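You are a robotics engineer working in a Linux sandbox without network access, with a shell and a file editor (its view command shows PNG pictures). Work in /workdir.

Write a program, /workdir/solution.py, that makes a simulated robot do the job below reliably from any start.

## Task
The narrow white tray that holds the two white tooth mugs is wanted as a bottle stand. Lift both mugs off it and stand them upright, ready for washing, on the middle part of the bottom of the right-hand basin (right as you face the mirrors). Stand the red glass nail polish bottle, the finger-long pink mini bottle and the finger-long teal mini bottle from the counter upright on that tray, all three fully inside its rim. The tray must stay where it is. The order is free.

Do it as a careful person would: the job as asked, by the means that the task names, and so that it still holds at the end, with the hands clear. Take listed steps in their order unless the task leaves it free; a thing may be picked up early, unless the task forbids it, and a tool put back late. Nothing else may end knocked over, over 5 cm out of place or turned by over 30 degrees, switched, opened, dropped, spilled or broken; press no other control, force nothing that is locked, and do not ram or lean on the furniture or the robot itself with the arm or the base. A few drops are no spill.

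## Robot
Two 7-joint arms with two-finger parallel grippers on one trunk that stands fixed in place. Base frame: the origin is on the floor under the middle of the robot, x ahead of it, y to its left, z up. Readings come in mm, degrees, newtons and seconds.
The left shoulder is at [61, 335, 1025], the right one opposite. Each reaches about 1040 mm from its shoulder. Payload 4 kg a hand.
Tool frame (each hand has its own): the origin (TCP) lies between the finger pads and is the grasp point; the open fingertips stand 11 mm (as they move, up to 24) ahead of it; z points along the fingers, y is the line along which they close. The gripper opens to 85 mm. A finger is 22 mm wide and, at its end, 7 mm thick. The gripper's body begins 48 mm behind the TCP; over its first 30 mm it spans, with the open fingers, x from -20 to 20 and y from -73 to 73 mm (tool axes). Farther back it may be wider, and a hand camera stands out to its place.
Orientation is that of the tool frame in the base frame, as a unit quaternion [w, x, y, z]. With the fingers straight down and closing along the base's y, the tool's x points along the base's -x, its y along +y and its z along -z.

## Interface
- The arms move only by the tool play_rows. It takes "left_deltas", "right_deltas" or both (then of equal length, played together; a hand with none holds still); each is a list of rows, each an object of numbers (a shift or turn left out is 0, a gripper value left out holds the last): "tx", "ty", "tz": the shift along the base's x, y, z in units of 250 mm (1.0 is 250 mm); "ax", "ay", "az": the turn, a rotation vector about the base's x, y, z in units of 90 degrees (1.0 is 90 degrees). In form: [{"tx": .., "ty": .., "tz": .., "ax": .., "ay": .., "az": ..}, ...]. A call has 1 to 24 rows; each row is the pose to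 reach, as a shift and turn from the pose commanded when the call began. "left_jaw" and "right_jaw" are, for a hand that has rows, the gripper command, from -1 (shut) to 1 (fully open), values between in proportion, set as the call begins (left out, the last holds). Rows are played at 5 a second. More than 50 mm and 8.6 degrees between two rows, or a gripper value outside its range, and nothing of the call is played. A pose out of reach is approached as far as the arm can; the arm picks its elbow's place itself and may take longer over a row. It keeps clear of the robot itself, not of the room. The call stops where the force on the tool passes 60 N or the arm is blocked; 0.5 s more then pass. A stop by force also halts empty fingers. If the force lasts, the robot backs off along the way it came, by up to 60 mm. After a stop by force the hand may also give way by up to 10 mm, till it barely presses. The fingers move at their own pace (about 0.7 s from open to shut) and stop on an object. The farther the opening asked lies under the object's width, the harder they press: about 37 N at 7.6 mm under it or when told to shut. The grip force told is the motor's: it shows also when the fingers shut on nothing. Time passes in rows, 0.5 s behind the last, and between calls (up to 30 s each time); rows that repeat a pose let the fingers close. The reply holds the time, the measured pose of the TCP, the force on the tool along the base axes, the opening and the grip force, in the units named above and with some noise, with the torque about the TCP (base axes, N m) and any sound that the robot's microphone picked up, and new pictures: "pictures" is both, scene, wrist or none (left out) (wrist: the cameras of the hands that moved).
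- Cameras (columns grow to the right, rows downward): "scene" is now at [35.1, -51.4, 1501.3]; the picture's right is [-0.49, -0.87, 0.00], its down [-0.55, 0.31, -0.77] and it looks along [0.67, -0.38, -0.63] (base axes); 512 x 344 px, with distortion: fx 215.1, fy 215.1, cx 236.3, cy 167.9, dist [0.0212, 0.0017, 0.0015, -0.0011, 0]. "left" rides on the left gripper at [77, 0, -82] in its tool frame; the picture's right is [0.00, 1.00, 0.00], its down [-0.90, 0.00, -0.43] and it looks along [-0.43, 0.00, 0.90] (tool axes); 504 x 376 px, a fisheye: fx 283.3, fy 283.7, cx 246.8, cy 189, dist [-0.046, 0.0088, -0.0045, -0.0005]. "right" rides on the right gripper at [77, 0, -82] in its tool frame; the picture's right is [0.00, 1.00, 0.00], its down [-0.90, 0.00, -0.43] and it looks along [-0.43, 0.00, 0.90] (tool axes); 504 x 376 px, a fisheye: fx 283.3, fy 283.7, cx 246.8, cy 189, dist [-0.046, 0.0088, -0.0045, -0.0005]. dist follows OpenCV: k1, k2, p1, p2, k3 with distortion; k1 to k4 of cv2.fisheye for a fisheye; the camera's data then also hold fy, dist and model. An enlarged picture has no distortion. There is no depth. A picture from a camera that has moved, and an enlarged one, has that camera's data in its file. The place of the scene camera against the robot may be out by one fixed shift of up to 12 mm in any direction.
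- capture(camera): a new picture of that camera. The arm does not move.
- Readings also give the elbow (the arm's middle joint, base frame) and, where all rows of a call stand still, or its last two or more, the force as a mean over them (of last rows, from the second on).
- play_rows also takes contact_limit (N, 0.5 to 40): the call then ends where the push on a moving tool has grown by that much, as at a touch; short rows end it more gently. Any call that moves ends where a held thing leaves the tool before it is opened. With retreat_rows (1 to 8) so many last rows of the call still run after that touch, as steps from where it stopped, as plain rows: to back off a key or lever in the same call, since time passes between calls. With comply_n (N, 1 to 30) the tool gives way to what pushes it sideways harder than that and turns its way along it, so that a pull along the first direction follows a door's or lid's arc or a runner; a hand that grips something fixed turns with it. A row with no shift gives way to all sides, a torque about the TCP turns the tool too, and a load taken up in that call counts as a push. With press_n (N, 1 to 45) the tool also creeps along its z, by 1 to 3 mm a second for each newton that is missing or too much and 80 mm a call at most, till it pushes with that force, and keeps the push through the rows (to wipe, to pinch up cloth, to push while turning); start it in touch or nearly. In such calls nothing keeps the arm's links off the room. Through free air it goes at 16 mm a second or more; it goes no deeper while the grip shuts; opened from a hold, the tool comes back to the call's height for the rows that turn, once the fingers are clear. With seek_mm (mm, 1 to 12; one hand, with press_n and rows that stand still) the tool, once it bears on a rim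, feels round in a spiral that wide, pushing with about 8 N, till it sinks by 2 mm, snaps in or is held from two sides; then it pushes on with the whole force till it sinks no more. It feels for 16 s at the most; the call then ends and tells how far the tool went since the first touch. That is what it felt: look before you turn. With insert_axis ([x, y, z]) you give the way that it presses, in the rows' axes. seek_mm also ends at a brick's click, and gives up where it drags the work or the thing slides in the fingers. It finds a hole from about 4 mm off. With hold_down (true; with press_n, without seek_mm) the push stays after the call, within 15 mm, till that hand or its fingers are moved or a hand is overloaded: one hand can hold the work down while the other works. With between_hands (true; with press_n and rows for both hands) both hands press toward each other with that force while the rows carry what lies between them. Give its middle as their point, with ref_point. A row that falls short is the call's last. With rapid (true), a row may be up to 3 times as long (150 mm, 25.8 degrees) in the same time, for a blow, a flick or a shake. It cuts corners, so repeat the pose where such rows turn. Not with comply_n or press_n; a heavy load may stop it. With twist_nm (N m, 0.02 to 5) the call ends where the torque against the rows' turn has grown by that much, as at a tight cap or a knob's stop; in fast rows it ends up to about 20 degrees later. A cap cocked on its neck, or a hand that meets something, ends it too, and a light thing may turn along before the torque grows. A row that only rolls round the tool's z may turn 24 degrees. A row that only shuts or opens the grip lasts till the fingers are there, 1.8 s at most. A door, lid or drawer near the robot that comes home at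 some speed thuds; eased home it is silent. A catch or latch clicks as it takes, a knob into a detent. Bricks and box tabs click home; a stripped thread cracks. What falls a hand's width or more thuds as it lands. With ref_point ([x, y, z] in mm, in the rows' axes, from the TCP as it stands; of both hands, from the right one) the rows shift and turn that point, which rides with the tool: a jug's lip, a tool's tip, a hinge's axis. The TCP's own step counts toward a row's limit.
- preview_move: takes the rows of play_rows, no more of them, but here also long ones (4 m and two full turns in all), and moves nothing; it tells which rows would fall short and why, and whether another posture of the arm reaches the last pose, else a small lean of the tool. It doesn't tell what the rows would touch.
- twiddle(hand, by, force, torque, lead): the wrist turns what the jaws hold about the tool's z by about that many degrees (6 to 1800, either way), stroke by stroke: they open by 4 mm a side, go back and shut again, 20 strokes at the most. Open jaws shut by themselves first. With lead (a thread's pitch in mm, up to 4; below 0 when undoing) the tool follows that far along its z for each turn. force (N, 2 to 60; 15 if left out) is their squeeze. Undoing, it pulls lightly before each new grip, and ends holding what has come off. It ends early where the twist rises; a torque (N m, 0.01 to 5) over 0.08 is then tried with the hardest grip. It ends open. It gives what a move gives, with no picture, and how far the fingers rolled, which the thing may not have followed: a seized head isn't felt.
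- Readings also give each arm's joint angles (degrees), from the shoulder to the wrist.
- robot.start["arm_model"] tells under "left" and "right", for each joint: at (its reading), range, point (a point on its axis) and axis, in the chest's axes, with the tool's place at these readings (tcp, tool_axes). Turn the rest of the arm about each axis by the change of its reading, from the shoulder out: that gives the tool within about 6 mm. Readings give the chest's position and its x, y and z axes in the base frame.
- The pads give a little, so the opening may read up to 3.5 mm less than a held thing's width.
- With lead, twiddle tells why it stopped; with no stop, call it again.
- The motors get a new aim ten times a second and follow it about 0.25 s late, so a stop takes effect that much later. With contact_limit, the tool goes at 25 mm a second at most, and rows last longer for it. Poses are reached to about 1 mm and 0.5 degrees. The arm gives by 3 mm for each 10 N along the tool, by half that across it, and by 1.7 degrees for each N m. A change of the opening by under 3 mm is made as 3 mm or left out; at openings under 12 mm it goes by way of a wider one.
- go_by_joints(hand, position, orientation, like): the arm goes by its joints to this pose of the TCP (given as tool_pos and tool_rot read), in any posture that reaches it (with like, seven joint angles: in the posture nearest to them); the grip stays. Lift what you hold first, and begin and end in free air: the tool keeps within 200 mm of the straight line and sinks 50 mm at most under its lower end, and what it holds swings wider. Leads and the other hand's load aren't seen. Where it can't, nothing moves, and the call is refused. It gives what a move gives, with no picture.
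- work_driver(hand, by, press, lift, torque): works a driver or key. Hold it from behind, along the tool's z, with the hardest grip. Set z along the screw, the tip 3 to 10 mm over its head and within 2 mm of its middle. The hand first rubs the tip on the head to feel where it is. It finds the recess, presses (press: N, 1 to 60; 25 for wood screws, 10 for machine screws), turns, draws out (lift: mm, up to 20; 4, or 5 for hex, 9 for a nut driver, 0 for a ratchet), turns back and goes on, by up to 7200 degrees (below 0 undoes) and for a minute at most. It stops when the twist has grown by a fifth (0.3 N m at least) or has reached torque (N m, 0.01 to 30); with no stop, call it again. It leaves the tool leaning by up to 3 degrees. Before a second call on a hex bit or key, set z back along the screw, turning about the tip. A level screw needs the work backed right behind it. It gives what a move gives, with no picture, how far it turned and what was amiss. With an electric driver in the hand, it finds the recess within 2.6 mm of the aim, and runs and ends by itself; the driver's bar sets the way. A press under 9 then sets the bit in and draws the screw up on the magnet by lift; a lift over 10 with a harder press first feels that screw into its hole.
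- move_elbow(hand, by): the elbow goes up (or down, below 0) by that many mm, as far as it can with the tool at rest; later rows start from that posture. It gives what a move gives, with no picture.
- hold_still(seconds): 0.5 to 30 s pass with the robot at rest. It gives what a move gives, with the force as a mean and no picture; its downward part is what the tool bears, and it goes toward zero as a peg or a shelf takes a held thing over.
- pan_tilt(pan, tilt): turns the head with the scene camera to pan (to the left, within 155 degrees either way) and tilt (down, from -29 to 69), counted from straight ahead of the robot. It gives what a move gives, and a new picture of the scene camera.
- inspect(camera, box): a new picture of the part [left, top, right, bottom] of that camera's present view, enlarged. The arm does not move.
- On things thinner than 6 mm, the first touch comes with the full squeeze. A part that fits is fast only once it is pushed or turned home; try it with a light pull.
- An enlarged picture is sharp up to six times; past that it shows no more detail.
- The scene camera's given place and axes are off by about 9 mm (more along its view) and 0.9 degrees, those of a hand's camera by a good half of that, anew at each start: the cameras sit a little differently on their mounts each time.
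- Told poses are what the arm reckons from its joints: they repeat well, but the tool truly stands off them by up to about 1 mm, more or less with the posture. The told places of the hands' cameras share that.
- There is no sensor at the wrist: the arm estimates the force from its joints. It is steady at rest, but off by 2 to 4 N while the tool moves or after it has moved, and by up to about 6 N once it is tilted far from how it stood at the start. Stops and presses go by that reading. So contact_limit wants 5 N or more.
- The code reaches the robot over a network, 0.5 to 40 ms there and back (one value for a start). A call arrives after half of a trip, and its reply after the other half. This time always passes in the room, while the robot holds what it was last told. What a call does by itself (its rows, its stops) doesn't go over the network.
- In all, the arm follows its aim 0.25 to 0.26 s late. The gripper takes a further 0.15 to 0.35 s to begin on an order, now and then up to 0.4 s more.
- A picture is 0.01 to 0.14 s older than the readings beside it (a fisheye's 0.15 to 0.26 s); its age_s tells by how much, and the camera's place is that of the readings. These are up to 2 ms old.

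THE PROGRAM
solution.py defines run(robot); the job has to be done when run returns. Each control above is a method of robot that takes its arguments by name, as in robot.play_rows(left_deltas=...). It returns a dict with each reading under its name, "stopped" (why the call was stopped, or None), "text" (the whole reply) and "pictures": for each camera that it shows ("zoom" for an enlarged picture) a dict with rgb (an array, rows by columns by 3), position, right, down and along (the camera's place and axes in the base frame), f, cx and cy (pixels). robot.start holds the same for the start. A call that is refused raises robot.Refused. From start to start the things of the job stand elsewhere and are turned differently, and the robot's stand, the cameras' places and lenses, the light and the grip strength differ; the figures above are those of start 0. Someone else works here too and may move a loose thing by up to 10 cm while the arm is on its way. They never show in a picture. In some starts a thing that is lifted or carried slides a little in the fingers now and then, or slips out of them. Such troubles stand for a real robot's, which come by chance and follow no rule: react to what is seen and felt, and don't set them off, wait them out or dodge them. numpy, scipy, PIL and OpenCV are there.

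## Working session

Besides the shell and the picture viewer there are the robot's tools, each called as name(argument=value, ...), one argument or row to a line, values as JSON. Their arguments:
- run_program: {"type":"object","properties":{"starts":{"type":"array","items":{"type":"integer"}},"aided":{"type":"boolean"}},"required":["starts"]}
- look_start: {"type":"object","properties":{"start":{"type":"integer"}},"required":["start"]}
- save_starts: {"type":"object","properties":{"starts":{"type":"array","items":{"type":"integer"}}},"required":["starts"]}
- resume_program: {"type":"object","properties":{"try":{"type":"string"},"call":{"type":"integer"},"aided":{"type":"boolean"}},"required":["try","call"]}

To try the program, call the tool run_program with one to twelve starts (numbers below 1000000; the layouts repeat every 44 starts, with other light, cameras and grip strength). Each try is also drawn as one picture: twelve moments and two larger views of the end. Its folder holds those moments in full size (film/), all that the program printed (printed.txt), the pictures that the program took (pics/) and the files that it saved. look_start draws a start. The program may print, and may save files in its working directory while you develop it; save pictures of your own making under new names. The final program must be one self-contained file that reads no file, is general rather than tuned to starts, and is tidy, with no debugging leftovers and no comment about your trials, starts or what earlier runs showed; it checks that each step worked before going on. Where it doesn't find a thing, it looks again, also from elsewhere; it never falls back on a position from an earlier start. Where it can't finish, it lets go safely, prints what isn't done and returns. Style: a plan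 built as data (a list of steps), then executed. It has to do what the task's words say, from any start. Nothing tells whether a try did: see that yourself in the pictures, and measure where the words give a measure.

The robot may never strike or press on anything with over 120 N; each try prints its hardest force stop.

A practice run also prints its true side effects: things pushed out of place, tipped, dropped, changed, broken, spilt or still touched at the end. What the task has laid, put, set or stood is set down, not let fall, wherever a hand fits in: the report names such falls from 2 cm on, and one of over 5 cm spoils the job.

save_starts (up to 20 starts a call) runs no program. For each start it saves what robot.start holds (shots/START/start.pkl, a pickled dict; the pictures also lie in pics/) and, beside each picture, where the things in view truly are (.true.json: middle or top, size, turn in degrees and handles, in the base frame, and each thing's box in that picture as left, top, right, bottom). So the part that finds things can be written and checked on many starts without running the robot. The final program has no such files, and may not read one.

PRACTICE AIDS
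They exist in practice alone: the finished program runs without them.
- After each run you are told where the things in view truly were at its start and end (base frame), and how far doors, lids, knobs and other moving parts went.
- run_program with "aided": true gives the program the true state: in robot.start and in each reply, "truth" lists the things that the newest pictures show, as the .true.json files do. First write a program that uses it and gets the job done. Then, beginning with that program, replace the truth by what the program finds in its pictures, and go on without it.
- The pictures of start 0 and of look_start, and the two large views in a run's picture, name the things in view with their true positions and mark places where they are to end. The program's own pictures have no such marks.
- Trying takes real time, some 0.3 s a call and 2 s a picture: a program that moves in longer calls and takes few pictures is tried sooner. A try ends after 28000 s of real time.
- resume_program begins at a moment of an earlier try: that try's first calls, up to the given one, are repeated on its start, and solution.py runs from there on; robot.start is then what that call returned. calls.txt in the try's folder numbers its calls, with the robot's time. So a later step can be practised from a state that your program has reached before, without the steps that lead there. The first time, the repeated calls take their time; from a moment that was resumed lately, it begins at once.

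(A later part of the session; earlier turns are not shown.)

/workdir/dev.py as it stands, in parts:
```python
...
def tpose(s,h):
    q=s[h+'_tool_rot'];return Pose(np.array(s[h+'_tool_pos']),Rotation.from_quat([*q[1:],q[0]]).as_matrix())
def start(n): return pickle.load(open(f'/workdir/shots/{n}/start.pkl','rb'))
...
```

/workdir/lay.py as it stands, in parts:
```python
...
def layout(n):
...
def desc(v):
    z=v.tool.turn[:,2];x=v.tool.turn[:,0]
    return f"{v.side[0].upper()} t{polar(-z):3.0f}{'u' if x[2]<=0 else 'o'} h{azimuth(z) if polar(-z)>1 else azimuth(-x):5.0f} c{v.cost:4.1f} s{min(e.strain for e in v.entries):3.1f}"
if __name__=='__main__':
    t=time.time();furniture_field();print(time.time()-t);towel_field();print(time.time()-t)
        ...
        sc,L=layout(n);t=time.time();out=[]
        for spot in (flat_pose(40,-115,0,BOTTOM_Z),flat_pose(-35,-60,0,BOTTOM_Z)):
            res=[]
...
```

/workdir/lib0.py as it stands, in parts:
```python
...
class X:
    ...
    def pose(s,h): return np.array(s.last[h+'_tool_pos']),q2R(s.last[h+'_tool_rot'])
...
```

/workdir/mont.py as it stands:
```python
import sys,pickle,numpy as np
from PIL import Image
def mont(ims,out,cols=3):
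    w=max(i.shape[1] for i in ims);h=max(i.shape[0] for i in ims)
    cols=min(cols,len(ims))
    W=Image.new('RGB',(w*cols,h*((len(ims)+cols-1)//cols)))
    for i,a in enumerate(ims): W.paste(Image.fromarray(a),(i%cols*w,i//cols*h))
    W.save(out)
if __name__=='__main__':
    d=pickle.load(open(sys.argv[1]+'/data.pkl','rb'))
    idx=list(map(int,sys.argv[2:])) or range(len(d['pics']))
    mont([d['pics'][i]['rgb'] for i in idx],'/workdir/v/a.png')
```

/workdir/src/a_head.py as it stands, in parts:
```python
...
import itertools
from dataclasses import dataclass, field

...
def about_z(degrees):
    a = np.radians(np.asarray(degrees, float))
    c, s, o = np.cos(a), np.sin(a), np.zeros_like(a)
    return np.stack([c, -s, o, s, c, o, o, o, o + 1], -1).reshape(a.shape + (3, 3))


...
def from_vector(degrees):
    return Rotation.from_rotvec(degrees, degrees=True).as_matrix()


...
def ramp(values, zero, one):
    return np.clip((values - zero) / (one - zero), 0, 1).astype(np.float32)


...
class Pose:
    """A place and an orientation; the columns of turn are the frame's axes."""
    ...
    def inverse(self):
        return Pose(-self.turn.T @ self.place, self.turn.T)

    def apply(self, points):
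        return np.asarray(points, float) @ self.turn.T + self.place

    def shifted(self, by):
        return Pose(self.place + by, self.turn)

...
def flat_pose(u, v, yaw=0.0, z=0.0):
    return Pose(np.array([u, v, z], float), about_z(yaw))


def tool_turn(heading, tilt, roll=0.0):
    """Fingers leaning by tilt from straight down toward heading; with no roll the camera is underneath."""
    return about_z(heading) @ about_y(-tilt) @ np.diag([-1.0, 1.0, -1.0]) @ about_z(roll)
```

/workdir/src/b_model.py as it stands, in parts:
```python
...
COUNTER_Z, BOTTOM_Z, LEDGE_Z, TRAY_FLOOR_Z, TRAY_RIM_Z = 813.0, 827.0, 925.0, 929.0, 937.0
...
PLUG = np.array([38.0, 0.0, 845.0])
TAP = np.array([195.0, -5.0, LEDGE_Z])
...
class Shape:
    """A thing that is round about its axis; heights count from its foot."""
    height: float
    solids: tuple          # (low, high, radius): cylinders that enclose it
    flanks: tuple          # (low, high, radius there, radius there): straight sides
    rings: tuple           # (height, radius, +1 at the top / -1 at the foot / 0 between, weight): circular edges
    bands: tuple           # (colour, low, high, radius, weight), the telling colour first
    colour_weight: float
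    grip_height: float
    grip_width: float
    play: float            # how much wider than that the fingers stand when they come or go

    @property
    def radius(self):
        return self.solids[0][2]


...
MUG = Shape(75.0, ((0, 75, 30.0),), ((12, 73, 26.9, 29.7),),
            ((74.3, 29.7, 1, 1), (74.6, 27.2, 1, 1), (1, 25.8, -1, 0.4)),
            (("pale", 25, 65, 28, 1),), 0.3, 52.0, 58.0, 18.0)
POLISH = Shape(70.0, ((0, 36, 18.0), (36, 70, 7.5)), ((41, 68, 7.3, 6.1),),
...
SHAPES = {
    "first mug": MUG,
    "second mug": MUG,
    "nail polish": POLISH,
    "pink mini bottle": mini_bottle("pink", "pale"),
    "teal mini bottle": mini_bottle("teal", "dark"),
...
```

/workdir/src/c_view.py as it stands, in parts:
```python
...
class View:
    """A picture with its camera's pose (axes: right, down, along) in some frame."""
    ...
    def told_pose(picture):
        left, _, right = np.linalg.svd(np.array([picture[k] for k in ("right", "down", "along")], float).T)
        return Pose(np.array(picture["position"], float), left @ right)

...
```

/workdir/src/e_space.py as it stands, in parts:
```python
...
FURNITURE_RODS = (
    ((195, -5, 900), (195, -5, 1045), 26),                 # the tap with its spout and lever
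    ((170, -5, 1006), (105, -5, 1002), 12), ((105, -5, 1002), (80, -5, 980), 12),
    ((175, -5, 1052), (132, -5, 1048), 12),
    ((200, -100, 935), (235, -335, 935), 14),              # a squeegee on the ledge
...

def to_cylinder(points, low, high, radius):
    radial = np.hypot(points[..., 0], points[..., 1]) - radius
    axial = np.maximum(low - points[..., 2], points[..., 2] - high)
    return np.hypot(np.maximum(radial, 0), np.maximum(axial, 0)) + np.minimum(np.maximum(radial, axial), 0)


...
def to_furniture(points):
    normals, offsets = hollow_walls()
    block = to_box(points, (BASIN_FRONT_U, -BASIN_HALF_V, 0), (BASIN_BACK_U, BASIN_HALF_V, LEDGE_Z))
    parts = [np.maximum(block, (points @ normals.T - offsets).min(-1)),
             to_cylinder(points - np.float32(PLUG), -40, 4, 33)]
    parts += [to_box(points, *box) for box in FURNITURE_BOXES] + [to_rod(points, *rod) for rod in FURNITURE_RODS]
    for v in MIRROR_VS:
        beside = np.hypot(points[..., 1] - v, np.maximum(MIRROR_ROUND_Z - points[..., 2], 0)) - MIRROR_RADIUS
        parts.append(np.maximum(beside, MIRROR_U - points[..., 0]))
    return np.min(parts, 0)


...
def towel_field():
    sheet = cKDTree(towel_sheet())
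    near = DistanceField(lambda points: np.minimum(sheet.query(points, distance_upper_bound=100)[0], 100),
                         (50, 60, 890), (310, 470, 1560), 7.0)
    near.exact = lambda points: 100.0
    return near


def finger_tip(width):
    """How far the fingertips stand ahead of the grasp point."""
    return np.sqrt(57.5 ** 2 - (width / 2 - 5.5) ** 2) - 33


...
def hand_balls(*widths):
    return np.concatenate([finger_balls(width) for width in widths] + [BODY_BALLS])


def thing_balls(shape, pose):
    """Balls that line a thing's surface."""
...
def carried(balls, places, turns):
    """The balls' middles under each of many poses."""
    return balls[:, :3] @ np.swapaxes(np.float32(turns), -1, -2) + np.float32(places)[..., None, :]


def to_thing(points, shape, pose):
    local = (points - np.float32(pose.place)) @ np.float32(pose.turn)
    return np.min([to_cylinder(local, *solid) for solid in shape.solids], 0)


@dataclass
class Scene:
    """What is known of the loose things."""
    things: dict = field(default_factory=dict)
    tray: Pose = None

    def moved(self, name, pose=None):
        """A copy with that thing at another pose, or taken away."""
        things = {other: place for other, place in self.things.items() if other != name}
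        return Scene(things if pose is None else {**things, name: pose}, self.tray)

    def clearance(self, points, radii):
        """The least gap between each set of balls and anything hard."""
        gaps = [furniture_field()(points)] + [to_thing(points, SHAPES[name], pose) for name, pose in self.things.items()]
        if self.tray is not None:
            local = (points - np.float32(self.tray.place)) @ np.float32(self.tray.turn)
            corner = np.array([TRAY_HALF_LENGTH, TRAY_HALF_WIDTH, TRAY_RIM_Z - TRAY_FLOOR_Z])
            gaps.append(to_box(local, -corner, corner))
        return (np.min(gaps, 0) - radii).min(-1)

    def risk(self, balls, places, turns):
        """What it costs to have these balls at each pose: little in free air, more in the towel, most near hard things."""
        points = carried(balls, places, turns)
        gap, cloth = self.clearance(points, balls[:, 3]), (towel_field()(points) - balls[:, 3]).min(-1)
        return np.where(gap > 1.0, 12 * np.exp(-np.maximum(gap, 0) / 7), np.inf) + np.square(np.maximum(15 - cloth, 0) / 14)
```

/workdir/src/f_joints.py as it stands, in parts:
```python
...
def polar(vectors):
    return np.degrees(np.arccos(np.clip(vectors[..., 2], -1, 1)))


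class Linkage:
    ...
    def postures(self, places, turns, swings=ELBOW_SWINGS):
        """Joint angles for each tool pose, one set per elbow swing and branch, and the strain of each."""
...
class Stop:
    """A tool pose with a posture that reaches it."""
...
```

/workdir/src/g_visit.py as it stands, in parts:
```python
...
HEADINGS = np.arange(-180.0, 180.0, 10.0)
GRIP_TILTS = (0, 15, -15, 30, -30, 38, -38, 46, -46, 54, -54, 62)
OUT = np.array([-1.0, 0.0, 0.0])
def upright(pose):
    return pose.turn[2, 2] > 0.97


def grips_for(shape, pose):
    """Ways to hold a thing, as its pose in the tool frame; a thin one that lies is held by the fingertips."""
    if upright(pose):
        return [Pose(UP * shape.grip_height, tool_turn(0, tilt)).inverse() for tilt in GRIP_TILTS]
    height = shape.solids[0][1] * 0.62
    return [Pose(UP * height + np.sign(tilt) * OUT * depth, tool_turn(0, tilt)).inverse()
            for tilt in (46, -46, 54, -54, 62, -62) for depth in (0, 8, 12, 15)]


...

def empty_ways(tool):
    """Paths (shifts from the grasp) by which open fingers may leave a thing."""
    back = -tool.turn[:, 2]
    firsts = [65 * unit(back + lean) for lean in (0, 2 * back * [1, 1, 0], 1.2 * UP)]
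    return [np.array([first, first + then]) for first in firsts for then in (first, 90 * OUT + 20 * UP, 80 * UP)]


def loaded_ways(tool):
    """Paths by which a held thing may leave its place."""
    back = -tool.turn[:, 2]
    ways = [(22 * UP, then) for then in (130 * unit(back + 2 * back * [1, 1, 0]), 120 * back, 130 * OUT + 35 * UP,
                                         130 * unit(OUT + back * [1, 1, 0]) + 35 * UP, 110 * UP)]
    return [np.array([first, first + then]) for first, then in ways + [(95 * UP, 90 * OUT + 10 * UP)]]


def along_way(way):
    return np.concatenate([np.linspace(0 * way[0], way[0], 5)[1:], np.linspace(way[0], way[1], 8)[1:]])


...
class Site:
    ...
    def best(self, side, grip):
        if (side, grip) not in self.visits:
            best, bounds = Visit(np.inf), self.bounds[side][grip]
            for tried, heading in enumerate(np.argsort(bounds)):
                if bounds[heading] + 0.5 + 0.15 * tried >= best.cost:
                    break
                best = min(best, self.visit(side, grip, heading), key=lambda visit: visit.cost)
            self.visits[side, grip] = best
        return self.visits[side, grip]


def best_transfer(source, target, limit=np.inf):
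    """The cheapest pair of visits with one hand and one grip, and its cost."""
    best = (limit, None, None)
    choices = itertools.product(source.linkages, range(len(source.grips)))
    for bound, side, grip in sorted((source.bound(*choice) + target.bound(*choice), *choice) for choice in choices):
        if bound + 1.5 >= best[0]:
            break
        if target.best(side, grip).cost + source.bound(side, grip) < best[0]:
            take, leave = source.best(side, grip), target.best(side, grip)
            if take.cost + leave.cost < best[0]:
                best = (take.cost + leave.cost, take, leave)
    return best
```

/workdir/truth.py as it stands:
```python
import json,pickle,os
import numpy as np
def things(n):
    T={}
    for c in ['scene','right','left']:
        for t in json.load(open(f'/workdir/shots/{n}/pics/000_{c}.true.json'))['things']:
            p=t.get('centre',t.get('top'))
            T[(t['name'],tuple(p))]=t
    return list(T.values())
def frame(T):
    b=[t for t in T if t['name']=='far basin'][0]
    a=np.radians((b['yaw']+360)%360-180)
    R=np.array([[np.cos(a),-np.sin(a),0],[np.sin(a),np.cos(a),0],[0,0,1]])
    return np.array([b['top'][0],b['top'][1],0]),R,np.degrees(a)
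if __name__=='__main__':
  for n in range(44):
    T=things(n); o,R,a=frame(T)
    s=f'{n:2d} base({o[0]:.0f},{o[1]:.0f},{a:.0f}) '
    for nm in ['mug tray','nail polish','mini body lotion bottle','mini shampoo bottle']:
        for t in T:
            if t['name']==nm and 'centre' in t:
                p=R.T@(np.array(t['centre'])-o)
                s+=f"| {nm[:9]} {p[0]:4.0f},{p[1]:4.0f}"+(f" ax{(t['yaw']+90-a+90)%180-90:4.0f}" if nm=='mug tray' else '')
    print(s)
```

```bash
cd /workdir && python - <<'E'
s=open('src/e_space.py').read()
s=s.replace('''    ((195, -5, 900), (195, -5, 1045), 26),                 # the tap with its spout and lever
    ((170, -5, 1006), (105, -5, 1002), 12), ((105, -5, 1002), (80, -5, 980), 12),
''','''    ((170, -5, 1006), (105, -5, 1002), 12),                # the tap's spout and lever
    ((105, -5, 1002), (80, -5, 980), 12),
''')
s=s.replace('''def to_cylinder(points, low, high, radius):
    radial = np.hypot(points[..., 0], points[..., 1]) - radius
''','''def to_cylinder(points, low, high, radius, bore=-np.inf):
    from_axis = np.hypot(points[..., 0], points[..., 1])
    radial = np.maximum(from_axis - radius, bore - from_axis)
''')
s=s.replace('''to_cylinder(points - np.float32(PLUG), -40, 4, 33)]''','''to_cylinder(points - np.float32(PLUG), -40, 4, 33), to_cylinder(points - np.float32(TAP), -10, 143, 25)]''')
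s=s.replace('''to_cylinder(local, *solid) for solid''','''to_cylinder(local, *solid, shape.bore) for solid''')
open('src/e_space.py','w').write(s)
s=open('src/b_model.py').read()
s=s.replace('''    play: float            # how much wider than that the fingers stand when they come or go
''','''    play: float            # how much wider than that the fingers stand when they come or go
    bore: float = -np.inf  # the radius of its hollow
''').replace('''0.3, 52.0, 58.0, 18.0)''','''0.3, 52.0, 58.0, 18.0, 27.0)''')
open('src/b_model.py','w').write(s)
s=open('src/g_visit.py').read()
a=s.index('def grips_for'); b=s.index('def empty_ways')
s=s[:a]+'''@dataclass
class Grip:
    """A way to hold a thing: its pose in the tool frame, and the opening when shut on it and when clear of it."""
    held: Pose
    width: float
    opening: float
    surcharge: float = 0.0


def rim_grip(tilt, side):
    """One finger inside a mug and one outside, with the pads along its slightly slanting wall."""
    depth, lean = 19.0, np.radians(tilt)
    span = 11 * (np.cos(lean) + 1 / np.cos(lean)) + depth * abs(np.tan(lean))
    inner = np.sqrt(MUG.bore ** 2 - span ** 2 / 4)
    width, turn = MUG.radius - inner, from_vector([-2.5 * side, 0, 0]) @ tool_turn(0, tilt)
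    tip = np.array([np.sign(tilt) * (span / 2 - 11 * np.cos(lean)), side * (inner + width / 2 - 0.8), MUG.height - depth])
    return Grip(Pose(tip - finger_tip(width) * turn[:, 2], turn).inverse(), width, width + 17, 4.0)


def grips_for(shape, pose):
    """The grips to choose from; a thin thing that lies is held by the fingertips."""
    if not upright(pose):
        height, width = shape.solids[0][1] * 0.62, min(2 * shape.radius, MUG.grip_width)
        return [Grip(Pose(UP * height + np.sign(tilt) * OUT * depth, tool_turn(0, tilt)).inverse(), width, width + 22, depth / 6)
                for tilt in (46, -46, 54, -54, 62, -62) for depth in (0, 8, 12, 15)]
    grips = [Grip(Pose(UP * shape.grip_height, tool_turn(0, tilt)).inverse(), shape.grip_width, shape.grip_width + shape.play)
             for tilt in GRIP_TILTS]
    if shape is MUG:
        grips += [rim_grip(tilt, side) for tilt in (18, -18, 27, -27, 36, -36) for side in (-1, 1)]
    return grips


'''+s[b:]
a=s.index('@dataclass\nclass Visit'); b=s.index('def best_transfer')
s=s[:a]+'''@dataclass
class Visit:
    """The tool's pose at a thing's place, with the paths and postures for coming and going."""
    cost: float
    side: str = None
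    grip: Grip = None
    tool: Pose = None
    empty_way: np.ndarray = None
    loaded_way: np.ndarray = None
    entries: list = None


class Site:
    """All the ways in which a hand may take a thing from one pose, or leave it there."""

    def __init__(self, linkages, scene, name, pose, grips, taking):
        self.linkages, self.scene, self.shape = linkages, scene.moved(name), SHAPES[name]
        self.pose, self.grips, self.taking, self.visits = pose, grips, taking, {}
        spins, tools = pose.turn @ about_z(HEADINGS), [grip.held.inverse() for grip in grips]
        self.places = np.array([pose.place + spins @ tool.place for tool in tools])
        self.turns = np.array([spins @ tool.turn for tool in tools])
        risk = np.array([self.scene.risk(hand_balls(grip.width, grip.opening), places, turns) + grip.surcharge / 2
                         for grip, places, turns in zip(grips, self.places, self.turns)])
        risk += np.square(polar(-self.turns[..., 2]) / 70)
        self.bounds = {}
        for side, linkage in linkages.items():
            span = np.linalg.norm(self.places - WRIST_TO_TOOL * self.turns[..., 2] - linkage.mount.place, axis=-1)
            self.bounds[side] = np.where(span < UPPER_ARM + FOREARM - 5, risk + 2 * ramp(span, 700, 735), np.inf)

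    def best_way(self, tool, ways, balls, empty):
        places = tool.place + np.array([along_way(way) for way in ways])
        risk = self.scene.risk(balls, places, tool.turn)
        costs = 0.5 * risk.mean(1) + 0.3 * risk.max(1) + 2 * risk[:, -1] + 0.02 * np.arange(len(ways))
        if empty:
            gaps = (to_thing(carried(balls, places, tool.turn), self.shape, self.pose) - balls[:, 3]).min(-1)
            costs += np.where(gaps.min(1) > 2, ramp(gaps[:, -1], 35, 10), np.inf)
        return ways[costs.argmin()], costs.min()

    def visit(self, side, index, heading):
        tool, grip = Pose(self.places[index, heading], self.turns[index, heading]), self.grips[index]
        if not np.isfinite(self.linkages[side].postures(tool.place[None], tool.turn[None])[1]).any():
            return Visit(np.inf)
        load = thing_balls(self.shape, grip.held) + np.float32([*(12 * tool.turn[2]), -2.0])
        empty, empty_cost = self.best_way(tool, empty_ways(tool), hand_balls(grip.opening), True)
        loaded, loaded_cost = self.best_way(tool, loaded_ways(tool), np.r_[hand_balls(grip.width), load], False)
        coming, going = (empty, loaded) if self.taking else (loaded, empty)
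        places = tool.place + np.r_[along_way(coming)[::-2], [0 * UP], along_way(going)[::2]]
        angles, strain = self.linkages[side].postures(places, np.broadcast_to(tool.turn, (len(places), 3, 3)))
        strain = strain.max(0) + np.square(np.abs(np.diff(angles, axis=0)).max((0, 2)) / 25)
        entries = [Stop(tool.shifted(coming[-1]), angles[0, k], strain[k]) for k in np.flatnonzero(strain < strain.min() + 3)]
        cost = self.bounds[side][index, heading] + empty_cost + loaded_cost + strain.min()
        return Visit(cost if strain.min() < 12 else np.inf, side, grip, tool, empty, loaded, entries)

    def bound(self, side, index):
        return self.bounds[side][index].min()

    def best(self, side, index):
        if (side, index) not in self.visits:
            best, bounds = Visit(np.inf), self.bounds[side][index]
            for tried, heading in enumerate(np.argsort(bounds)):
                if bounds[heading] + 0.3 + 0.15 * tried >= best.cost:
                    break
                best = min(best, self.visit(side, index, heading), key=lambda visit: visit.cost)
            self.visits[side, index] = best
        return self.visits[side, index]


'''+s[b:]
s=s.replace("for bound, side, grip in sorted","for bound, side, index in sorted").replace("(side, grip)","(side, index)").replace("bound + 1.5 >=","bound + 0.8 >=")
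open('src/g_visit.py','w').write(s)
s=open('lay.py').read()
s=s.replace('''return f"{v.side[0].upper()} t''','''return f"{v.side[0].upper()}{'r' if v.grip.surcharge==4 else ' '}t''').replace("flat_pose(40,-115,0,BOTTOM_Z),flat_pose(-35,-60,0,BOTTOM_Z)","flat_pose(40,-120,0,BOTTOM_Z),flat_pose(-18,-52,0,BOTTOM_Z)")
open('lay.py','w').write(s)
E
python lay.py
```

```text
2.3457465171813965
2.569680690765381
0 0.9s Rrt 36o h   37 c 4.5 s0.1 >  h   67 c 2.6 s0.0 | L t 54o h  -10 c 4.6 s0.2 >  h -100 c 4.0 s0.0
1 1.6s L t 30o h  -20 c 2.3 s0.1 >  h  -30 c 0.7 s0.0 | Rrt 36u h   17 c 3.7 s0.2 >  h  -73 c 3.5 s0.4
2 0.7s Rrt 36o h   -7 c 4.4 s0.1 >  h  -67 c 2.6 s0.0 | L t 54o h    0 c 4.4 s0.2 >  h -100 c 4.0 s0.0
3 1.1s R t 30o h    0 c 2.3 s0.1 >  h   30 c 0.7 s0.0 | Rrt 36u h   27 c 5.9 s0.2 >  h  -73 c 3.2 s0.0
4 1.2s R t 54o h   60 c10.7 s0.8 >  h   50 c 2.1 s0.1 | L t 54u h  -30 c 6.9 s0.2 >  h -100 c 4.2 s0.0
5 0.6s Lrt 36o h   -7 c 4.7 s0.2 >  h  -67 c 2.7 s0.1 | L t 46u h   20 c 2.9 s0.1 >  h -100 c 4.0 s0.0
6 2.0s Lrt 36u h  -47 c 3.9 s0.1 >  h  -67 c 2.8 s0.1 | Rrt 36u h   17 c 3.6 s0.2 >  h  -73 c 3.5 s0.4
7 0.9s Rrt 36o h   -7 c 5.8 s0.3 >  h  -67 c 2.6 s0.0 | L t 54o h   10 c 1.8 s0.1 >  h -100 c 4.0 s0.0
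8 2.1s R t 30u h   40 c 4.8 s0.2 >  h  -50 c 1.1 s0.0 | L t 54u h   20 c 6.1 s0.1 >  h -100 c 4.2 s0.0
9 2.3s R t 38o h  -10 c 2.4 s0.1 >  h   60 c 0.8 s0.0 | L t 54o h   10 c 4.1 s0.1 >  h -100 c 4.0 s0.0
10 1.9s R t 54o h   50 c 4.4 s0.6 >  h   50 c 2.2 s0.2 | L t 54u h   10 c 7.6 s0.1 >  h -100 c 4.2 s0.0
11 1.7s L t 30o h  -10 c 2.2 s0.1 >  h   30 c 0.7 s0.1 | Lrt 36u h  -37 c 2.8 s0.2 >  h -117 c 3.3 s0.0
12 1.2s R t 38o h  -20 c 2.6 s0.1 >  h   60 c 0.8 s0.0 | Rrt 36u h   -3 c 3.4 s0.1 >  h  -73 c 3.3 s0.1
13 1.6s Rrt 36u h   13 c10.3 s0.1 >  h  -77 c 2.8 s0.0 | R t 46u h  -20 c 8.8 s0.0 >  h -100 c 4.2 s0.2
14 1.3s Rrt 36u h  -17 c 5.9 s0.2 >  h  -67 c 2.7 s0.0 | L t 54o h   10 c 3.8 s0.1 >  h -100 c 4.0 s0.0
15 1.2s Rrt 36o h  -37 c 4.6 s0.2 >  h  -67 c 2.6 s0.0 | L t 54o h   10 c 1.8 s0.1 >  h -100 c 4.0 s0.0
16 2.1s Lrt 27u h  -15 c 4.2 s0.1 >  h  -75 c 2.5 s0.0 | L t 46o h   50 c 7.4 s0.1 >  h -100 c 4.0 s0.0
17 2.1s Rrt 27u h   -5 c 4.5 s0.1 >  h  -75 c 2.6 s0.0 | R t 46u h  -20 c 3.4 s0.0 >  h -100 c 5.2 s1.2
18 2.3s Lrt 27u h   55 c 4.9 s0.1 >  h   55 c 2.8 s0.1 | L t 46u h   20 c 1.9 s0.1 >  h -100 c 4.1 s0.0
19 1.0s Lrt 27u h  -35 c 4.5 s0.2 >  h  -75 c 2.5 s0.0 | L t 30u h   20 c 1.5 s0.1 >  h -120 c 3.9 s0.0
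20 2.4s Lrt 36u h  -17 c 5.6 s0.1 >  h  -67 c 2.7 s0.1 | L t 54u h   30 c 5.0 s0.0 >  h -100 c 4.2 s0.0
21 1.0s L t 30o h  -20 c 3.2 s0.1 >  h  -30 c 0.7 s0.0 | Lrt 36u h  -13 c 3.4 s0.1 >  h  -73 c 3.2 s0.0
22 1.6s L t 46o h  -50 c 9.2 s0.1 >  h  -50 c 1.2 s0.1 | L t 54u h   20 c 3.6 s0.1 >  h -100 c 4.2 s0.0
23 1.0s Lrt 36o h  -37 c 6.2 s0.3 >  h  -67 c 2.7 s0.1 | L t 54o h   20 c 3.4 s0.1 >  h -100 c 4.0 s0.0
24 1.1s L t 46o h  -40 c 8.7 s0.2 >  h  -50 c 1.2 s0.1 | L t 54o h    0 c 4.3 s0.6 >  h -100 c 4.0 s0.0
25 1.5s Rrt 36u h   13 c 4.7 s0.1 >  h  -67 c 2.7 s0.0 | L t 54u h  -20 c 7.5 s0.1 >  h -100 c 4.2 s0.0
26 1.1s Lrt 36u h    3 c 6.0 s0.1 >  h  -67 c 2.7 s0.1 | L t 54u h   40 c 8.5 s0.0 >  h -100 c 4.2 s0.0
27 1.6s R t 30u h   30 c 2.2 s0.1 >  h  -50 c 1.1 s0.0 | L t 46u h   10 c 8.2 s0.3 >  h -100 c 4.0 s0.0
28 0.7s Rrt 36u h   13 c 9.7 s2.9 >  h  -67 c 2.7 s0.0 | L t 54u h  -20 c 8.7 s0.2 >  h -100 c 6.0 s0.7
29 1.4s Rrt 36u h   -7 c 3.8 s0.1 >  h  -67 c 2.7 s0.0 | L t 54u h   10 c 3.3 s0.1 >  h -100 c 4.2 s0.0
30 0.9s L t 46o h  -50 c10.1 s0.2 >  h  -50 c 1.2 s0.1 | L t 54u h   10 c 4.6 s0.2 >  h -100 c 4.2 s0.0
31 1.7s Rrt 36u h   23 c 5.6 s0.1 >  h  -67 c 2.7 s0.0 | L t 46u h  -20 c 8.0 s0.1 >  h -100 c 4.0 s0.0
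32 0.9s Lrt 36u h   -7 c 4.3 s0.1 >  h  -67 c 2.8 s0.2 | L t 54u h   30 c 5.4 s0.0 >  h -100 c 4.2 s0.0
33 2.4s Lrt 27u h   15 c 4.6 s0.1 >  h  -75 c 2.6 s0.1 | L t 54u h  -40 c 5.8 s0.4 >  h -100 c 4.2 s0.1
34 1.3s Rrt 36u h   23 c 5.8 s0.1 >  h  -67 c 2.7 s0.0 | L t 54u h  -40 c 3.0 s0.2 >  h -100 c 4.2 s0.0
35 0.5s Rrt 36o h   27 c 4.8 s0.2 >  h   67 c 2.6 s0.0 | L t 54o h  -50 c 1.3 s0.1 >  h -100 c 4.0 s0.0
36 1.0s Lrt 27u h  -25 c 4.0 s0.2 >  h  -75 c 2.5 s0.0 | L t 46u h   30 c 3.1 s0.1 >  h -100 c 4.0 s0.0
37 0.8s Rrt 36u h   37 c 6.8 s0.2 >  h  -43 c 3.1 s0.0 | Rrt 36u h  -13 c 3.4 s0.1 >  h  -73 c 3.2 s0.0
38 1.6s R t 30o h    0 c 2.4 s0.1 >  h   30 c 0.7 s0.0 | Rrt 36u h   17 c 4.8 s0.2 >  h  -73 c 3.3 s0.1
39 1.3s Rrt 36u h   -7 c 4.0 s0.1 >  h  -67 c 2.7 s0.0 | L t 54u h   20 c 2.7 s0.1 >  h -100 c 4.2 s0.0
40 0.7s R t 54o h   30 c 8.1 s1.4 >  h   50 c 2.1 s0.1 | L t 54u h  -20 c 8.2 s0.2 >  h -100 c 4.9 s0.3
41 1.9s Rrt 36u h   13 c 6.3 s0.3 >  h  -67 c 2.7 s0.0 | L t 54u h    0 c 3.7 s0.1 >  h -100 c 4.2 s0.0
42 1.5s Rrt 36u h    3 c 6.0 s0.5 >  h  -67 c 2.7 s0.0 | L t 54u h   20 c 2.2 s0.1 >  h -100 c 4.2 s0.0
43 1.5s L t 38u h   10 c 2.5 s0.0 >  h  -50 c 1.6 s0.0 | L t 46u h   20 c 7.6 s0.1 >  h -100 c 4.0 s0.0
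```

```bash
cd /workdir && python - <<'E'
from dev import *
d=pickle.load(open('runs/010_start2/data.pkl','rb'))
for i in (0,1,2,14,15):
    p=d['pics'][i];print(i,p['tag'],p['rgb'].shape,{k:v for k,v in p.items() if k not in('rgb','state')})
    c=tpose(p['state'],p['cam']).inverse()@View.told_pose(p);print(c.place,c.turn.T.ravel())
s=start(0)
for h in('left','right'):
    p=s['pictures'][h];c=tpose(s,h).inverse()@View.told_pose(p);print(c.place,c.turn.T.ravel(),{k:v for k,v in p.items() if k not in('rgb','state')})
E
ls runs/010_start2 runs/010_start2/pics | head -30; cat runs/010_start2/calls.txt | head -20
```

```text
0 fing85 (376, 504, 3) {'position': array([ 511.2, -265.2, 1126.8]), 'right': array([0., 1., 0.]), 'down': array([ 0.81, -0.  ,  0.58]), 'along': array([ 0.58, -0.  , -0.81]), 'f': 283.3, 'cx': 246.8, 'cy': 189.0, 'fy': 283.7, 'dist': array([-0.05,  0.01, -0.  , -0.  ]), 'model': 'fisheye', 'age_s': 0.23, 'tag': 'fing85', 'cam': 'right'}
[ 77.11  -0.42 -81.65] [ 0.    1.    0.   -0.9   0.   -0.43 -0.43 -0.    0.9 ]
1 fz (504, 504, 3) {'position': array([ 511.2, -265.2, 1126.8]), 'right': array([0., 1., 0.]), 'down': array([ 0.81, -0.  ,  0.58]), 'along': array([ 0.58, -0.  , -0.81]), 'f': 648.5, 'cx': 612.4, 'cy': -33.8, 'age_s': 0.25, 'tag': 'fz', 'cam': 'right'}
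[ 77.11  -0.42 -81.65] [ 0.    1.    0.   -0.9   0.   -0.43 -0.43 -0.    0.9 ]
2 fz (504, 504, 3) {'position': array([ 511.2, -265.2, 1126.8]), 'right': array([0., 1., 0.]), 'down': array([ 0.81, -0.  ,  0.58]), 'along': array([ 0.58, -0.  , -0.81]), 'f': 626.0, 'cx': -119.9, 'cy': -28.7, 'age_s': 0.224, 'tag': 'fz', 'cam': 'right'}
[ 77.11  -0.42 -81.65] [ 0.    1.    0.   -0.9   0.   -0.43 -0.43 -0.    0.9 ]
14 mug (376, 504, 3) {'position': array([ 618.2,  -44.5, 1099.3]), 'right': array([-0.,  1.,  0.]), 'down': array([ 0.57, -0.  ,  0.82]), 'along': array([ 0.82,  0.  , -0.57]), 'f': 283.3, 'cx': 246.8, 'cy': 189.0, 'fy': 283.7, 'dist': array([-0.05,  0.01, -0.  , -0.  ]), 'model': 'fisheye', 'age_s': 0.229, 'tag': 'mug', 'cam': 'right'}
[ 77.29  -0.35 -81.84] [-0.    1.    0.   -0.9   0.   -0.43 -0.43 -0.    0.9 ]
15 z (504, 504, 3) {'position': array([ 618.2,  -44.5, 1099.3]), 'right': array([-0.,  1.,  0.]), 'down': array([ 0.57, -0.  ,  0.82]), 'along': array([ 0.82,  0.  , -0.57]), 'f': 676.2, 'cx': 219.8, 'cy': 167.1, 'age_s': 0.239, 'tag': 'z', 'cam': 'right'}
[ 77.29  -0.35 -81.84] [-0.    1.    0.   -0.9   0.   -0.43 -0.43 -0.    0.9 ]
[ 76.4    0.45 -81.1 ] [ 0.    1.   -0.   -0.9   0.   -0.43 -0.43  0.    0.9 ] {'position': array([ 301.5,  475.8, 1258.3]), 'right': array([0., 1., 0.]), 'down': array([ 0.9 , -0.  ,  0.43]), 'along': array([ 0.43,  0.  , -0.9 ]), 'f': 283.3, 'cx': 246.8, 'cy': 189.0, 'fy': 283.7, 'dist': array([-0.05,  0.01, -0.  , -0.  ]), 'model': 'fisheye', 'age_s': 0.177}
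[ 76.44   0.51 -81.75] [ 0.    1.   -0.   -0.9   0.   -0.43 -0.43  0.    0.9 ] {'position': array([ 322.9, -368.8, 1230.4]), 'right': array([0., 1., 0.]), 'down': array([ 0.9 , -0.  ,  0.43]), 'along': array([ 0.43,  0.  , -0.9 ]), 'f': 283.3, 'cx': 246.8, 'cy': 189.0, 'fy': 283.7, 'dist': array([-0.05,  0.01, -0.  , -0.  ]), 'model': 'fisheye', 'age_s': 0.202}
runs/010_start2:
calls.txt
data.pkl
film
film.png
pics
printed.txt
solution.py

runs/010_start2/pics:
000_left.json
000_left.png
000_right.json
000_right.png
000_scene.json
000_scene.png
006_right.json
006_right.png
007_zoom.json
007_zoom.png
008_zoom.json
008_zoom.png
010_right.json
010_right.png
012_right.json
012_right.png
015_right.json
015_right.png
017_right.json
017_right.png
1 0.9 s play_rows
2 3.8 s go_by_joints
3 4.9 s play_rows
4 5.9 s hold_still
5 5.9 s capture
6 6.0 s inspect
7 6.0 s inspect
8 9.2 s play_rows
9 9.2 s capture
10 10.5 s play_rows
11 10.5 s capture
12 11.8 s play_rows
13 11.9 s capture
14 12.6 s play_rows
15 12.6 s capture
16 14.2 s play_rows
17 14.3 s capture
18 16.1 s play_rows
19 16.1 s capture
20 16.1 s inspect
```

```bash
cd /workdir && cat > src/h_plan.py <<'E'
# ---------------------------------------------------------------- the plan

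GOAL_HALF_U, GOAL_HALF_V = 75.0, 150.0                     # the flat middle part of the basin's bottom
MUG_SPOTS = [flat_pose(u, v, z=BOTTOM_Z) for u, v in ((38, -116), (-18, -52), (15, 105), (-20, -110), (-18, 52))]
RELAY_SPOTS = [flat_pose(u, v, z=BOTTOM_Z) for u, v in ((-10, 65), (15, 115), (-15, 20), (-10, -65))]
SLOT_PATTERNS = [tuple(zip((-45, 0, 45), across)) for across in ((0, 0, 0), (-9, 0, 9), (9, 0, -9), (9, -9, 9), (-9, 9, -9))]
RELAY_SURCHARGE = 8.0


@dataclass
class Step:
    """One thing to do. A spot on the tray is given in the tray's frame, any other in the basin's."""
    action: str
    name: str = None
    spot: Pose = None
    on_tray: bool = False

    def target(self, scene):
        return scene.tray @ self.spot if self.on_tray else self.spot


def tray_margin(tray, point):
    """How far a point lies inside the tray's rim."""
    straight = np.array([TRAY_HALF_LENGTH, TRAY_HALF_WIDTH]) - TRAY_CORNER
    beyond = np.abs(tray.inverse().apply(point)[..., :2]) - straight
    return TRAY_CORNER - TRAY_WALL - np.linalg.norm(np.maximum(beyond, 0), axis=-1) - np.minimum(beyond.max(-1), 0)


def in_place(scene, name):
    pose, radius = scene.things.get(name), SHAPES[name].radius
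    if pose is None or not upright(pose):
        return False
    if name in MUGS:
        return bool((np.abs(pose.place[:2]) + 0.7 * radius < [GOAL_HALF_U, GOAL_HALF_V]).all())
    return scene.tray is not None and tray_margin(scene.tray, pose.place) > radius


def is_free(scene, name, spot, gap=6.0):
    balls = thing_balls(SHAPES[name], spot)
    return all((to_thing(balls[:, :3], SHAPES[other], pose) - balls[:, 3]).min() > gap
               for other, pose in scene.moved(name).things.items())


def transfer(linkages, scene, name, spot, limit=np.inf):
    """The cost of bringing a thing to a spot with one hand, and the visit by which to take it."""
    if not is_free(scene, name, spot):
        return np.inf, None
    pose = scene.things[name]
    grips = grips_for(SHAPES[name], pose)
    return best_transfer(Site(linkages, scene, name, pose, grips, True), Site(linkages, scene, name, spot, grips, False), limit)


def carry_steps(linkages, scene, name, goals):
    """The cost and steps of the best way to any of the goals: directly, or by a stop in the basin for a new grip."""
    best = (np.inf, [])
    for rank, goal in enumerate(goals):
        if best[0] > 12 * rank:
            cost = transfer(linkages, scene, name, goal.target(scene))[0] + 12 * rank
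            best = min(best, (cost, [goal]), key=lambda option: option[0])
    for goal, stop in itertools.product(goals[:2], RELAY_SPOTS):
        if best[0] > RELAY_SURCHARGE + 6 and np.linalg.norm(stop.place - scene.things[name].place) > 30:
            cost = RELAY_SURCHARGE + transfer(linkages, scene, name, stop, best[0] - RELAY_SURCHARGE)[0]
            if cost < best[0]:
                cost += transfer(linkages, scene.moved(name, stop), name, goal.target(scene), best[0] - cost)[0]
                best = min(best, (cost, [Step("leave", name, stop), goal]), key=lambda option: option[0])
    return best[0], [step for leave in best[1] for step in (replace(leave, action="take"), leave)]


def slot_cost(linkages, scene, name, spot):
    """How awkward a place on the tray is: for the hand, for the towel's hem and for the ledge's edge."""
    if not is_free(scene, name, spot):
        return np.inf
    shape = SHAPES[name]
    site = Site(linkages, scene, name, spot, grips_for(shape, spot), False)
    balls = thing_balls(shape, spot)
    cloth = (towel_field()(balls[:, :3]) - balls[:, 3]).min()
    support = min(spot.place[0] - LEDGE_FRONT_U, BASIN_HALF_V - abs(spot.place[1]))
    return min(bounds.min() for bounds in site.bounds.values()) + 12 * ramp(cloth, 12, -6) + 4 * ramp(support, 25, 5)


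def tray_goals(linkages, scene, names):
    """A slot on the tray for each of these bottles, in the order in which to fill them."""
    @functools.cache
    def cost(shape_name, slot, before):
        filled = Scene({other: pose for other, pose in scene.things.items() if other not in names}, scene.tray)
        spare = [other for other in SHAPES if other != shape_name]
        for other, at in before:
            stand_in = next(each for each in spare if SHAPES[each].height == SHAPES[other].height and each in names)
            spare.remove(stand_in)
            filled = filled.moved(stand_in, scene.tray @ flat_pose(*at))
        return slot_cost(linkages, filled, shape_name, scene.tray @ flat_pose(*slot))

    alike = {name: next(other for other in names if SHAPES[other].height == SHAPES[name].height) for name in names}
    options = [tuple(zip(order, slots)) for order in itertools.permutations(names)
               for pattern in SLOT_PATTERNS for slots in itertools.permutations(pattern, len(names))]

    def total(option):
        kinds = [(alike[name], slot) for name, slot in option]
        return sum(cost(*kind, frozenset(kinds[:i])) for i, kind in enumerate(kinds))

    return [Step("leave", name, flat_pose(*slot), True) for name, slot in min(options, key=total)]


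def make_plan(linkages, scene):
    """The steps that are still to do, as far as they can be done from here."""
    steps = []
    while mugs := [name for name in MUGS if name in scene.things and not in_place(scene, name)]:
        options = [carry_steps(linkages, scene, name, [Step("leave", name, spot) for spot in MUG_SPOTS
                                                       if is_free(scene, name, spot)]) for name in mugs]
        more = min(options, key=lambda option: option[0])[1]
        if not more:
            return steps
        steps += more
        scene = scene.moved(more[-1].name, more[-1].spot)
    bottles = [name for name in BOTTLES if name in scene.things and not in_place(scene, name)]
    if bottles and scene.tray is not None:
        steps.append(Step("look_at_tray"))
        for goal in tray_goals(linkages, scene, bottles):
            more = carry_steps(linkages, scene, goal.name, [goal])[1]
            steps += more
            scene = scene.moved(goal.name, goal.target(scene)) if more else scene
    return steps


E
python - <<'E'
s=open('/workdir/src/a_head.py').read()
s=s.replace("dataclass, field","dataclass, field, replace")
open('/workdir/src/a_head.py','w').write(s)
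s=open('/workdir/src/g_visit.py').read()
s=s.replace('''    """The cheapest pair of visits with one hand and one grip, and its cost."""
    best = (limit, None, None)''','''    """The least cost under limit of two visits with one hand and one grip, and the first of these visits."""
    best = (limit, None)''').replace("best = (take.cost + leave.cost, take, leave)\n    return best","best = (take.cost + leave.cost, take)\n    return best if best[1] else (np.inf, None)")
open('/workdir/src/g_visit.py','w').write(s)
E
cat > lay2.py <<'E'
from lay import *
def show(n):
    sc,L=layout(n);t=time.time();steps=make_plan(L,sc);dt=time.time()-t;out=[]
    for s in steps:
        if s.action!='leave': continue
        spot=s.target(sc);c,a=transfer(L,sc,s.name,spot);b=Site(L,sc,s.name,spot,[a.grip],False).best(a.side,0)
        if s.name in BOTTLES: out.append(s.name[:4]+(f'{s.spot.place[0]:3.0f},{s.spot.place[1]:2.0f}' if s.on_tray else ' rly')+' '+(desc(a)[:6]+f' {a.cost:.0f}>'+desc(b)[7:-5]).replace(' ',''))
        sc=sc.moved(s.name,spot)
    print(n,f'{dt:.0f}s',all(in_place(sc,k) for k in SHAPES),' | '.join(out),flush=True)
if __name__=='__main__':
    for n in map(int,sys.argv[1:]): show(n)
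E
export OMP_NUM_THREADS=1 OPENBLAS_NUM_THREADS=1; (python lay2.py $(seq 0 21) > /tmp/a.txt 2>&1 & python lay2.py $(seq 22 43) > /tmp/b.txt 2>&1; wait); cat /tmp/a.txt /tmp/b.txt
```

```text
0 10s True pink-45, 9 Rt464>h8c3.6 | nail 45,-9 Rt381>h8c1.4 | teal  0, 0 Rt381>h18c4.6
1 7s True nail 45, 9 Rt461>h2c2.1 | pink  0,-9 Rt381>h12c2.9 | teal-45, 9 Rt461>h-28c3.1
2 7s True nail 45,-9 Rt467>h19c7.1 | pink  0, 0 Rt461>h29c3.7 | teal-45, 9 Rt381>h39c4.0
3 6s True pink 45, 9 Rt381>h2c6.3 | nail-45,-9 Rt301>h-18c1.2 | teal  0, 0 Rt381>h22c3.8
4 7s True pink  0,-9 Rt541>h42c8.4 | nail-45, 9 Rt541>h52c7.8 | teal rly Rt152>h100c0.6 | teal 45, 9 Lt541>h-58c15.3
5 6s True nail 45, 9 Rt623>h15c6.4 | pink rly Rt154>h80c0.6 | pink  0,-9 Lt541>h5c10.8 | teal-45, 9 Rt461>h35c9.6
6 8s True pink rly Rt01>h-70c0.5 | pink-45, 9 Lt461>h-2c2.8 | nail 45,-9 Rt301>h-2c1.3 | teal  0, 0 Rt381>h8c4.3
7 5s True nail  0,-9 Rt461>h30c1.4 | pink-45, 9 Rt541>h-10c10.0 | teal 45, 9 Rt541>h-20c8.6
8 7s True pink-45, 9 Rt387>h36c10.2 | teal 45, 9 Rt381>h6c1.0 | nail  0,-9 Rt541>h-24c12.1
9 7s True nail-45, 9 Rt461>h15c2.7 | pink  0, 0 Rt541>h-25c4.6 | teal 45,-9 Rt461>h-25c3.6
10 7s True nail  0, 9 Rt541>h46c7.5 | pink rly Rt301>h60c1.7 | pink-45,-9 Lt541>h-4c17.1 | teal rly Rt156>h80c0.6 | teal 45,-9 Lt541>h36c2.9
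11 7s True nail rly Rt156>h90c0.7 | nail-45, 9 Lt381>h10c2.2 | pink rly Rt153>h60c0.6 | pink  0, 0 Lt461>h-20c3.8 | teal 45,-9 Lt461>h-20c3.5
12 6s True nail-45, 0 Rt461>h-23c3.3 | pink  0, 0 Rt541>h-33c2.9 | teal 45, 0 Rt461>h-33c3.7
13 13s True pink-45, 9 Rt463>h-20c13.9 | teal 45, 9 Rt461>h30c8.8 | nail  0,-9 Rt543>h-0c15.8
14 6s False pink 45,-9 Rt461>h30c5.1 | nail-45, 9 Rt307>h-10c3.1
15 5s True pink 45,-9 Rt381>h32c2.9 | nail-45, 9 Rt302>h-18c1.5 | teal  0, 0 Rt301>h32c7.1
16 8s True pink rly Rt151>h100c0.7 | pink-45, 9 Lt541>h53c8.6 | teal rly Rt158>h100c0.7 | teal 45, 9 Lt381>h13c1.1 | nail rly Rt150>h90c0.7 | nail  0,-9 Lt461>h-17c15.9
17 6s True nail-45, 9 Rt158>h-2c2.5 | pink 45,-9 Rt541>h-22c2.9 | teal  0, 0 Rt381>h68c10.8
18 5s False nail 45, 9 Lt381>h54c1.5 | pink-45,-9 Lt461>h24c2.9
19 6s True nail 45, 9 Rt541>h21c1.6 | pink-45,-9 Rt544>h-9c8.7 | teal rly Rt150>h60c0.6 | teal  0, 0 Lt301>h-49c13.0
20 6s True nail  0,-9 Rt541>h43c5.0 | pink-45, 9 Rt542>h43c10.9 | teal 45, 9 Lt465>h13c21.4
21 6s True pink-45, 0 Lt545>h-41c2.7 | nail 45, 0 Rt381>h29c1.3 | teal rly Rt021>h-70c0.9 | teal  0, 0 Lt381>h-41c3.7
22 8s True nail 45,-9 Rt461>h29c2.6 | pink  0, 9 Rt621>h9c12.8 | teal-45,-9 Rt461>h-11c11.5
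23 7s True pink 45, 9 Rt541>h-29c6.8 | teal-45, 9 Rt541>h1c5.8 | nail  0,-9 Rt386>h-9c10.6
24 7s True pink-45,-9 Rt461>h18c4.0 | teal 45,-9 Rt466>h38c2.4 | nail  0, 9 Rt461>h38c9.2
25 7s True pink 45,-9 Rt541>h45c9.9 | teal-45,-9 Rt381>h15c1.5 | nail  0, 9 Rt621>h-5c12.9
26 8s True nail  0, 9 Rt543>h40c6.3 | pink-45,-9 Rt542>h20c17.6 | teal 45,-9 Rt461>h40c6.7
27 7s True nail  0, 0 Rt461>h33c2.0 | pink-45, 0 Rt384>h33c12.8 | teal 45, 0 Rt301>h33c2.7
28 10s True nail  0, 9 Rt541>h40c6.4 | pink-45,-9 Rt542>h20c17.6 | teal rly Rt154>h0c0.6 | teal 45,-9 Rt461>h40c6.7
29 5s True nail 45, 9 Rt461>h32c3.9 | pink  0,-9 Rt382>h42c8.9 | teal-45, 9 Rt301>h32c2.9
30 8s True nail 45, 9 Rt541>h17c4.6 | pink  0, 0 Rt546>h37c16.7 | teal rly Rt150>h100c0.6 | teal-45,-9 Lt462>h-53c6.0
31 8s True pink  0, 9 Rt541>h43c5.7 | nail 45,-9 Rt381>h43c8.3 | teal rly Rt151>h100c0.6 | teal-45,-9 Lt462>h-57c12.9
32 7s True pink rly Lt1511>h-80c0.7 | pink-45, 9 Lt381>h27c11.8 | teal 45, 9 Lt461>h-3c2.0 | nail  0,-9 Lt461>h-3c12.2
33 8s False nail  0, 9 Lt543>h33c4.3 | teal 45,-9 Lt381>h53c3.1
34 7s True pink  0,-9 Rt541>h35c5.2 | nail-45, 9 Rt381>h55c8.7 | teal rly Rt150>h100c0.6 | teal 45, 9 Lt462>h-55c4.8
35 5s True nail-45, 9 Rt541>h-27c2.0 | pink  0,-9 Rt541>h-17c9.9 | teal rly Rt151>h100c0.6 | teal 45, 9 Lt541>h-57c5.4
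36 5s True nail 45, 9 Lt541>h21c4.4 | pink  0,-9 Rt541>h41c12.6 | teal-45, 9 Rt381>h41c6.8
37 6s True pink rly Rt07>h-110c0.5 | pink 45, 9 Rt542>h-38c5.0 | teal-45, 9 Rt461>h2c5.6 | nail  0,-9 Rt461>h2c8.9
38 9s True nail  0, 9 Rt381>h3c1.3 | pink 45,-9 Rt381>h3c8.2 | teal-45,-9 Rt301>h23c2.1
39 5s True nail  0,-9 Rt381>h19c1.9 | pink-45, 9 Rt302>h39c6.7 | teal 45, 9 Rt542>h19c11.6
40 7s True nail rly Rt153>h70c1.9 | nail 45,-9 Lt541>h-18c12.8 | pink rly Rt154>h70c0.7 | pink  0, 0 Lt541>h22c12.3 | teal-45, 9 Rt541>h42c5.5
41 6s True nail  0,-9 Rt463>h42c5.5 | pink-45, 9 Rt462>h52c8.2 | teal 45, 9 Rt542>h-18c5.9
42 6s True pink rly Rt153>h-60c0.7 | pink 45, 9 Rt461>h23c3.2 | teal-45, 9 Rt621>h13c2.4 | nail  0,-9 Rt381>h33c9.3
43 7s True pink 45, 9 Rt464>h28c9.4 | nail  0,-9 Rt461>h28c5.1 | teal-45, 9 Rt461>h-12c2.8
```

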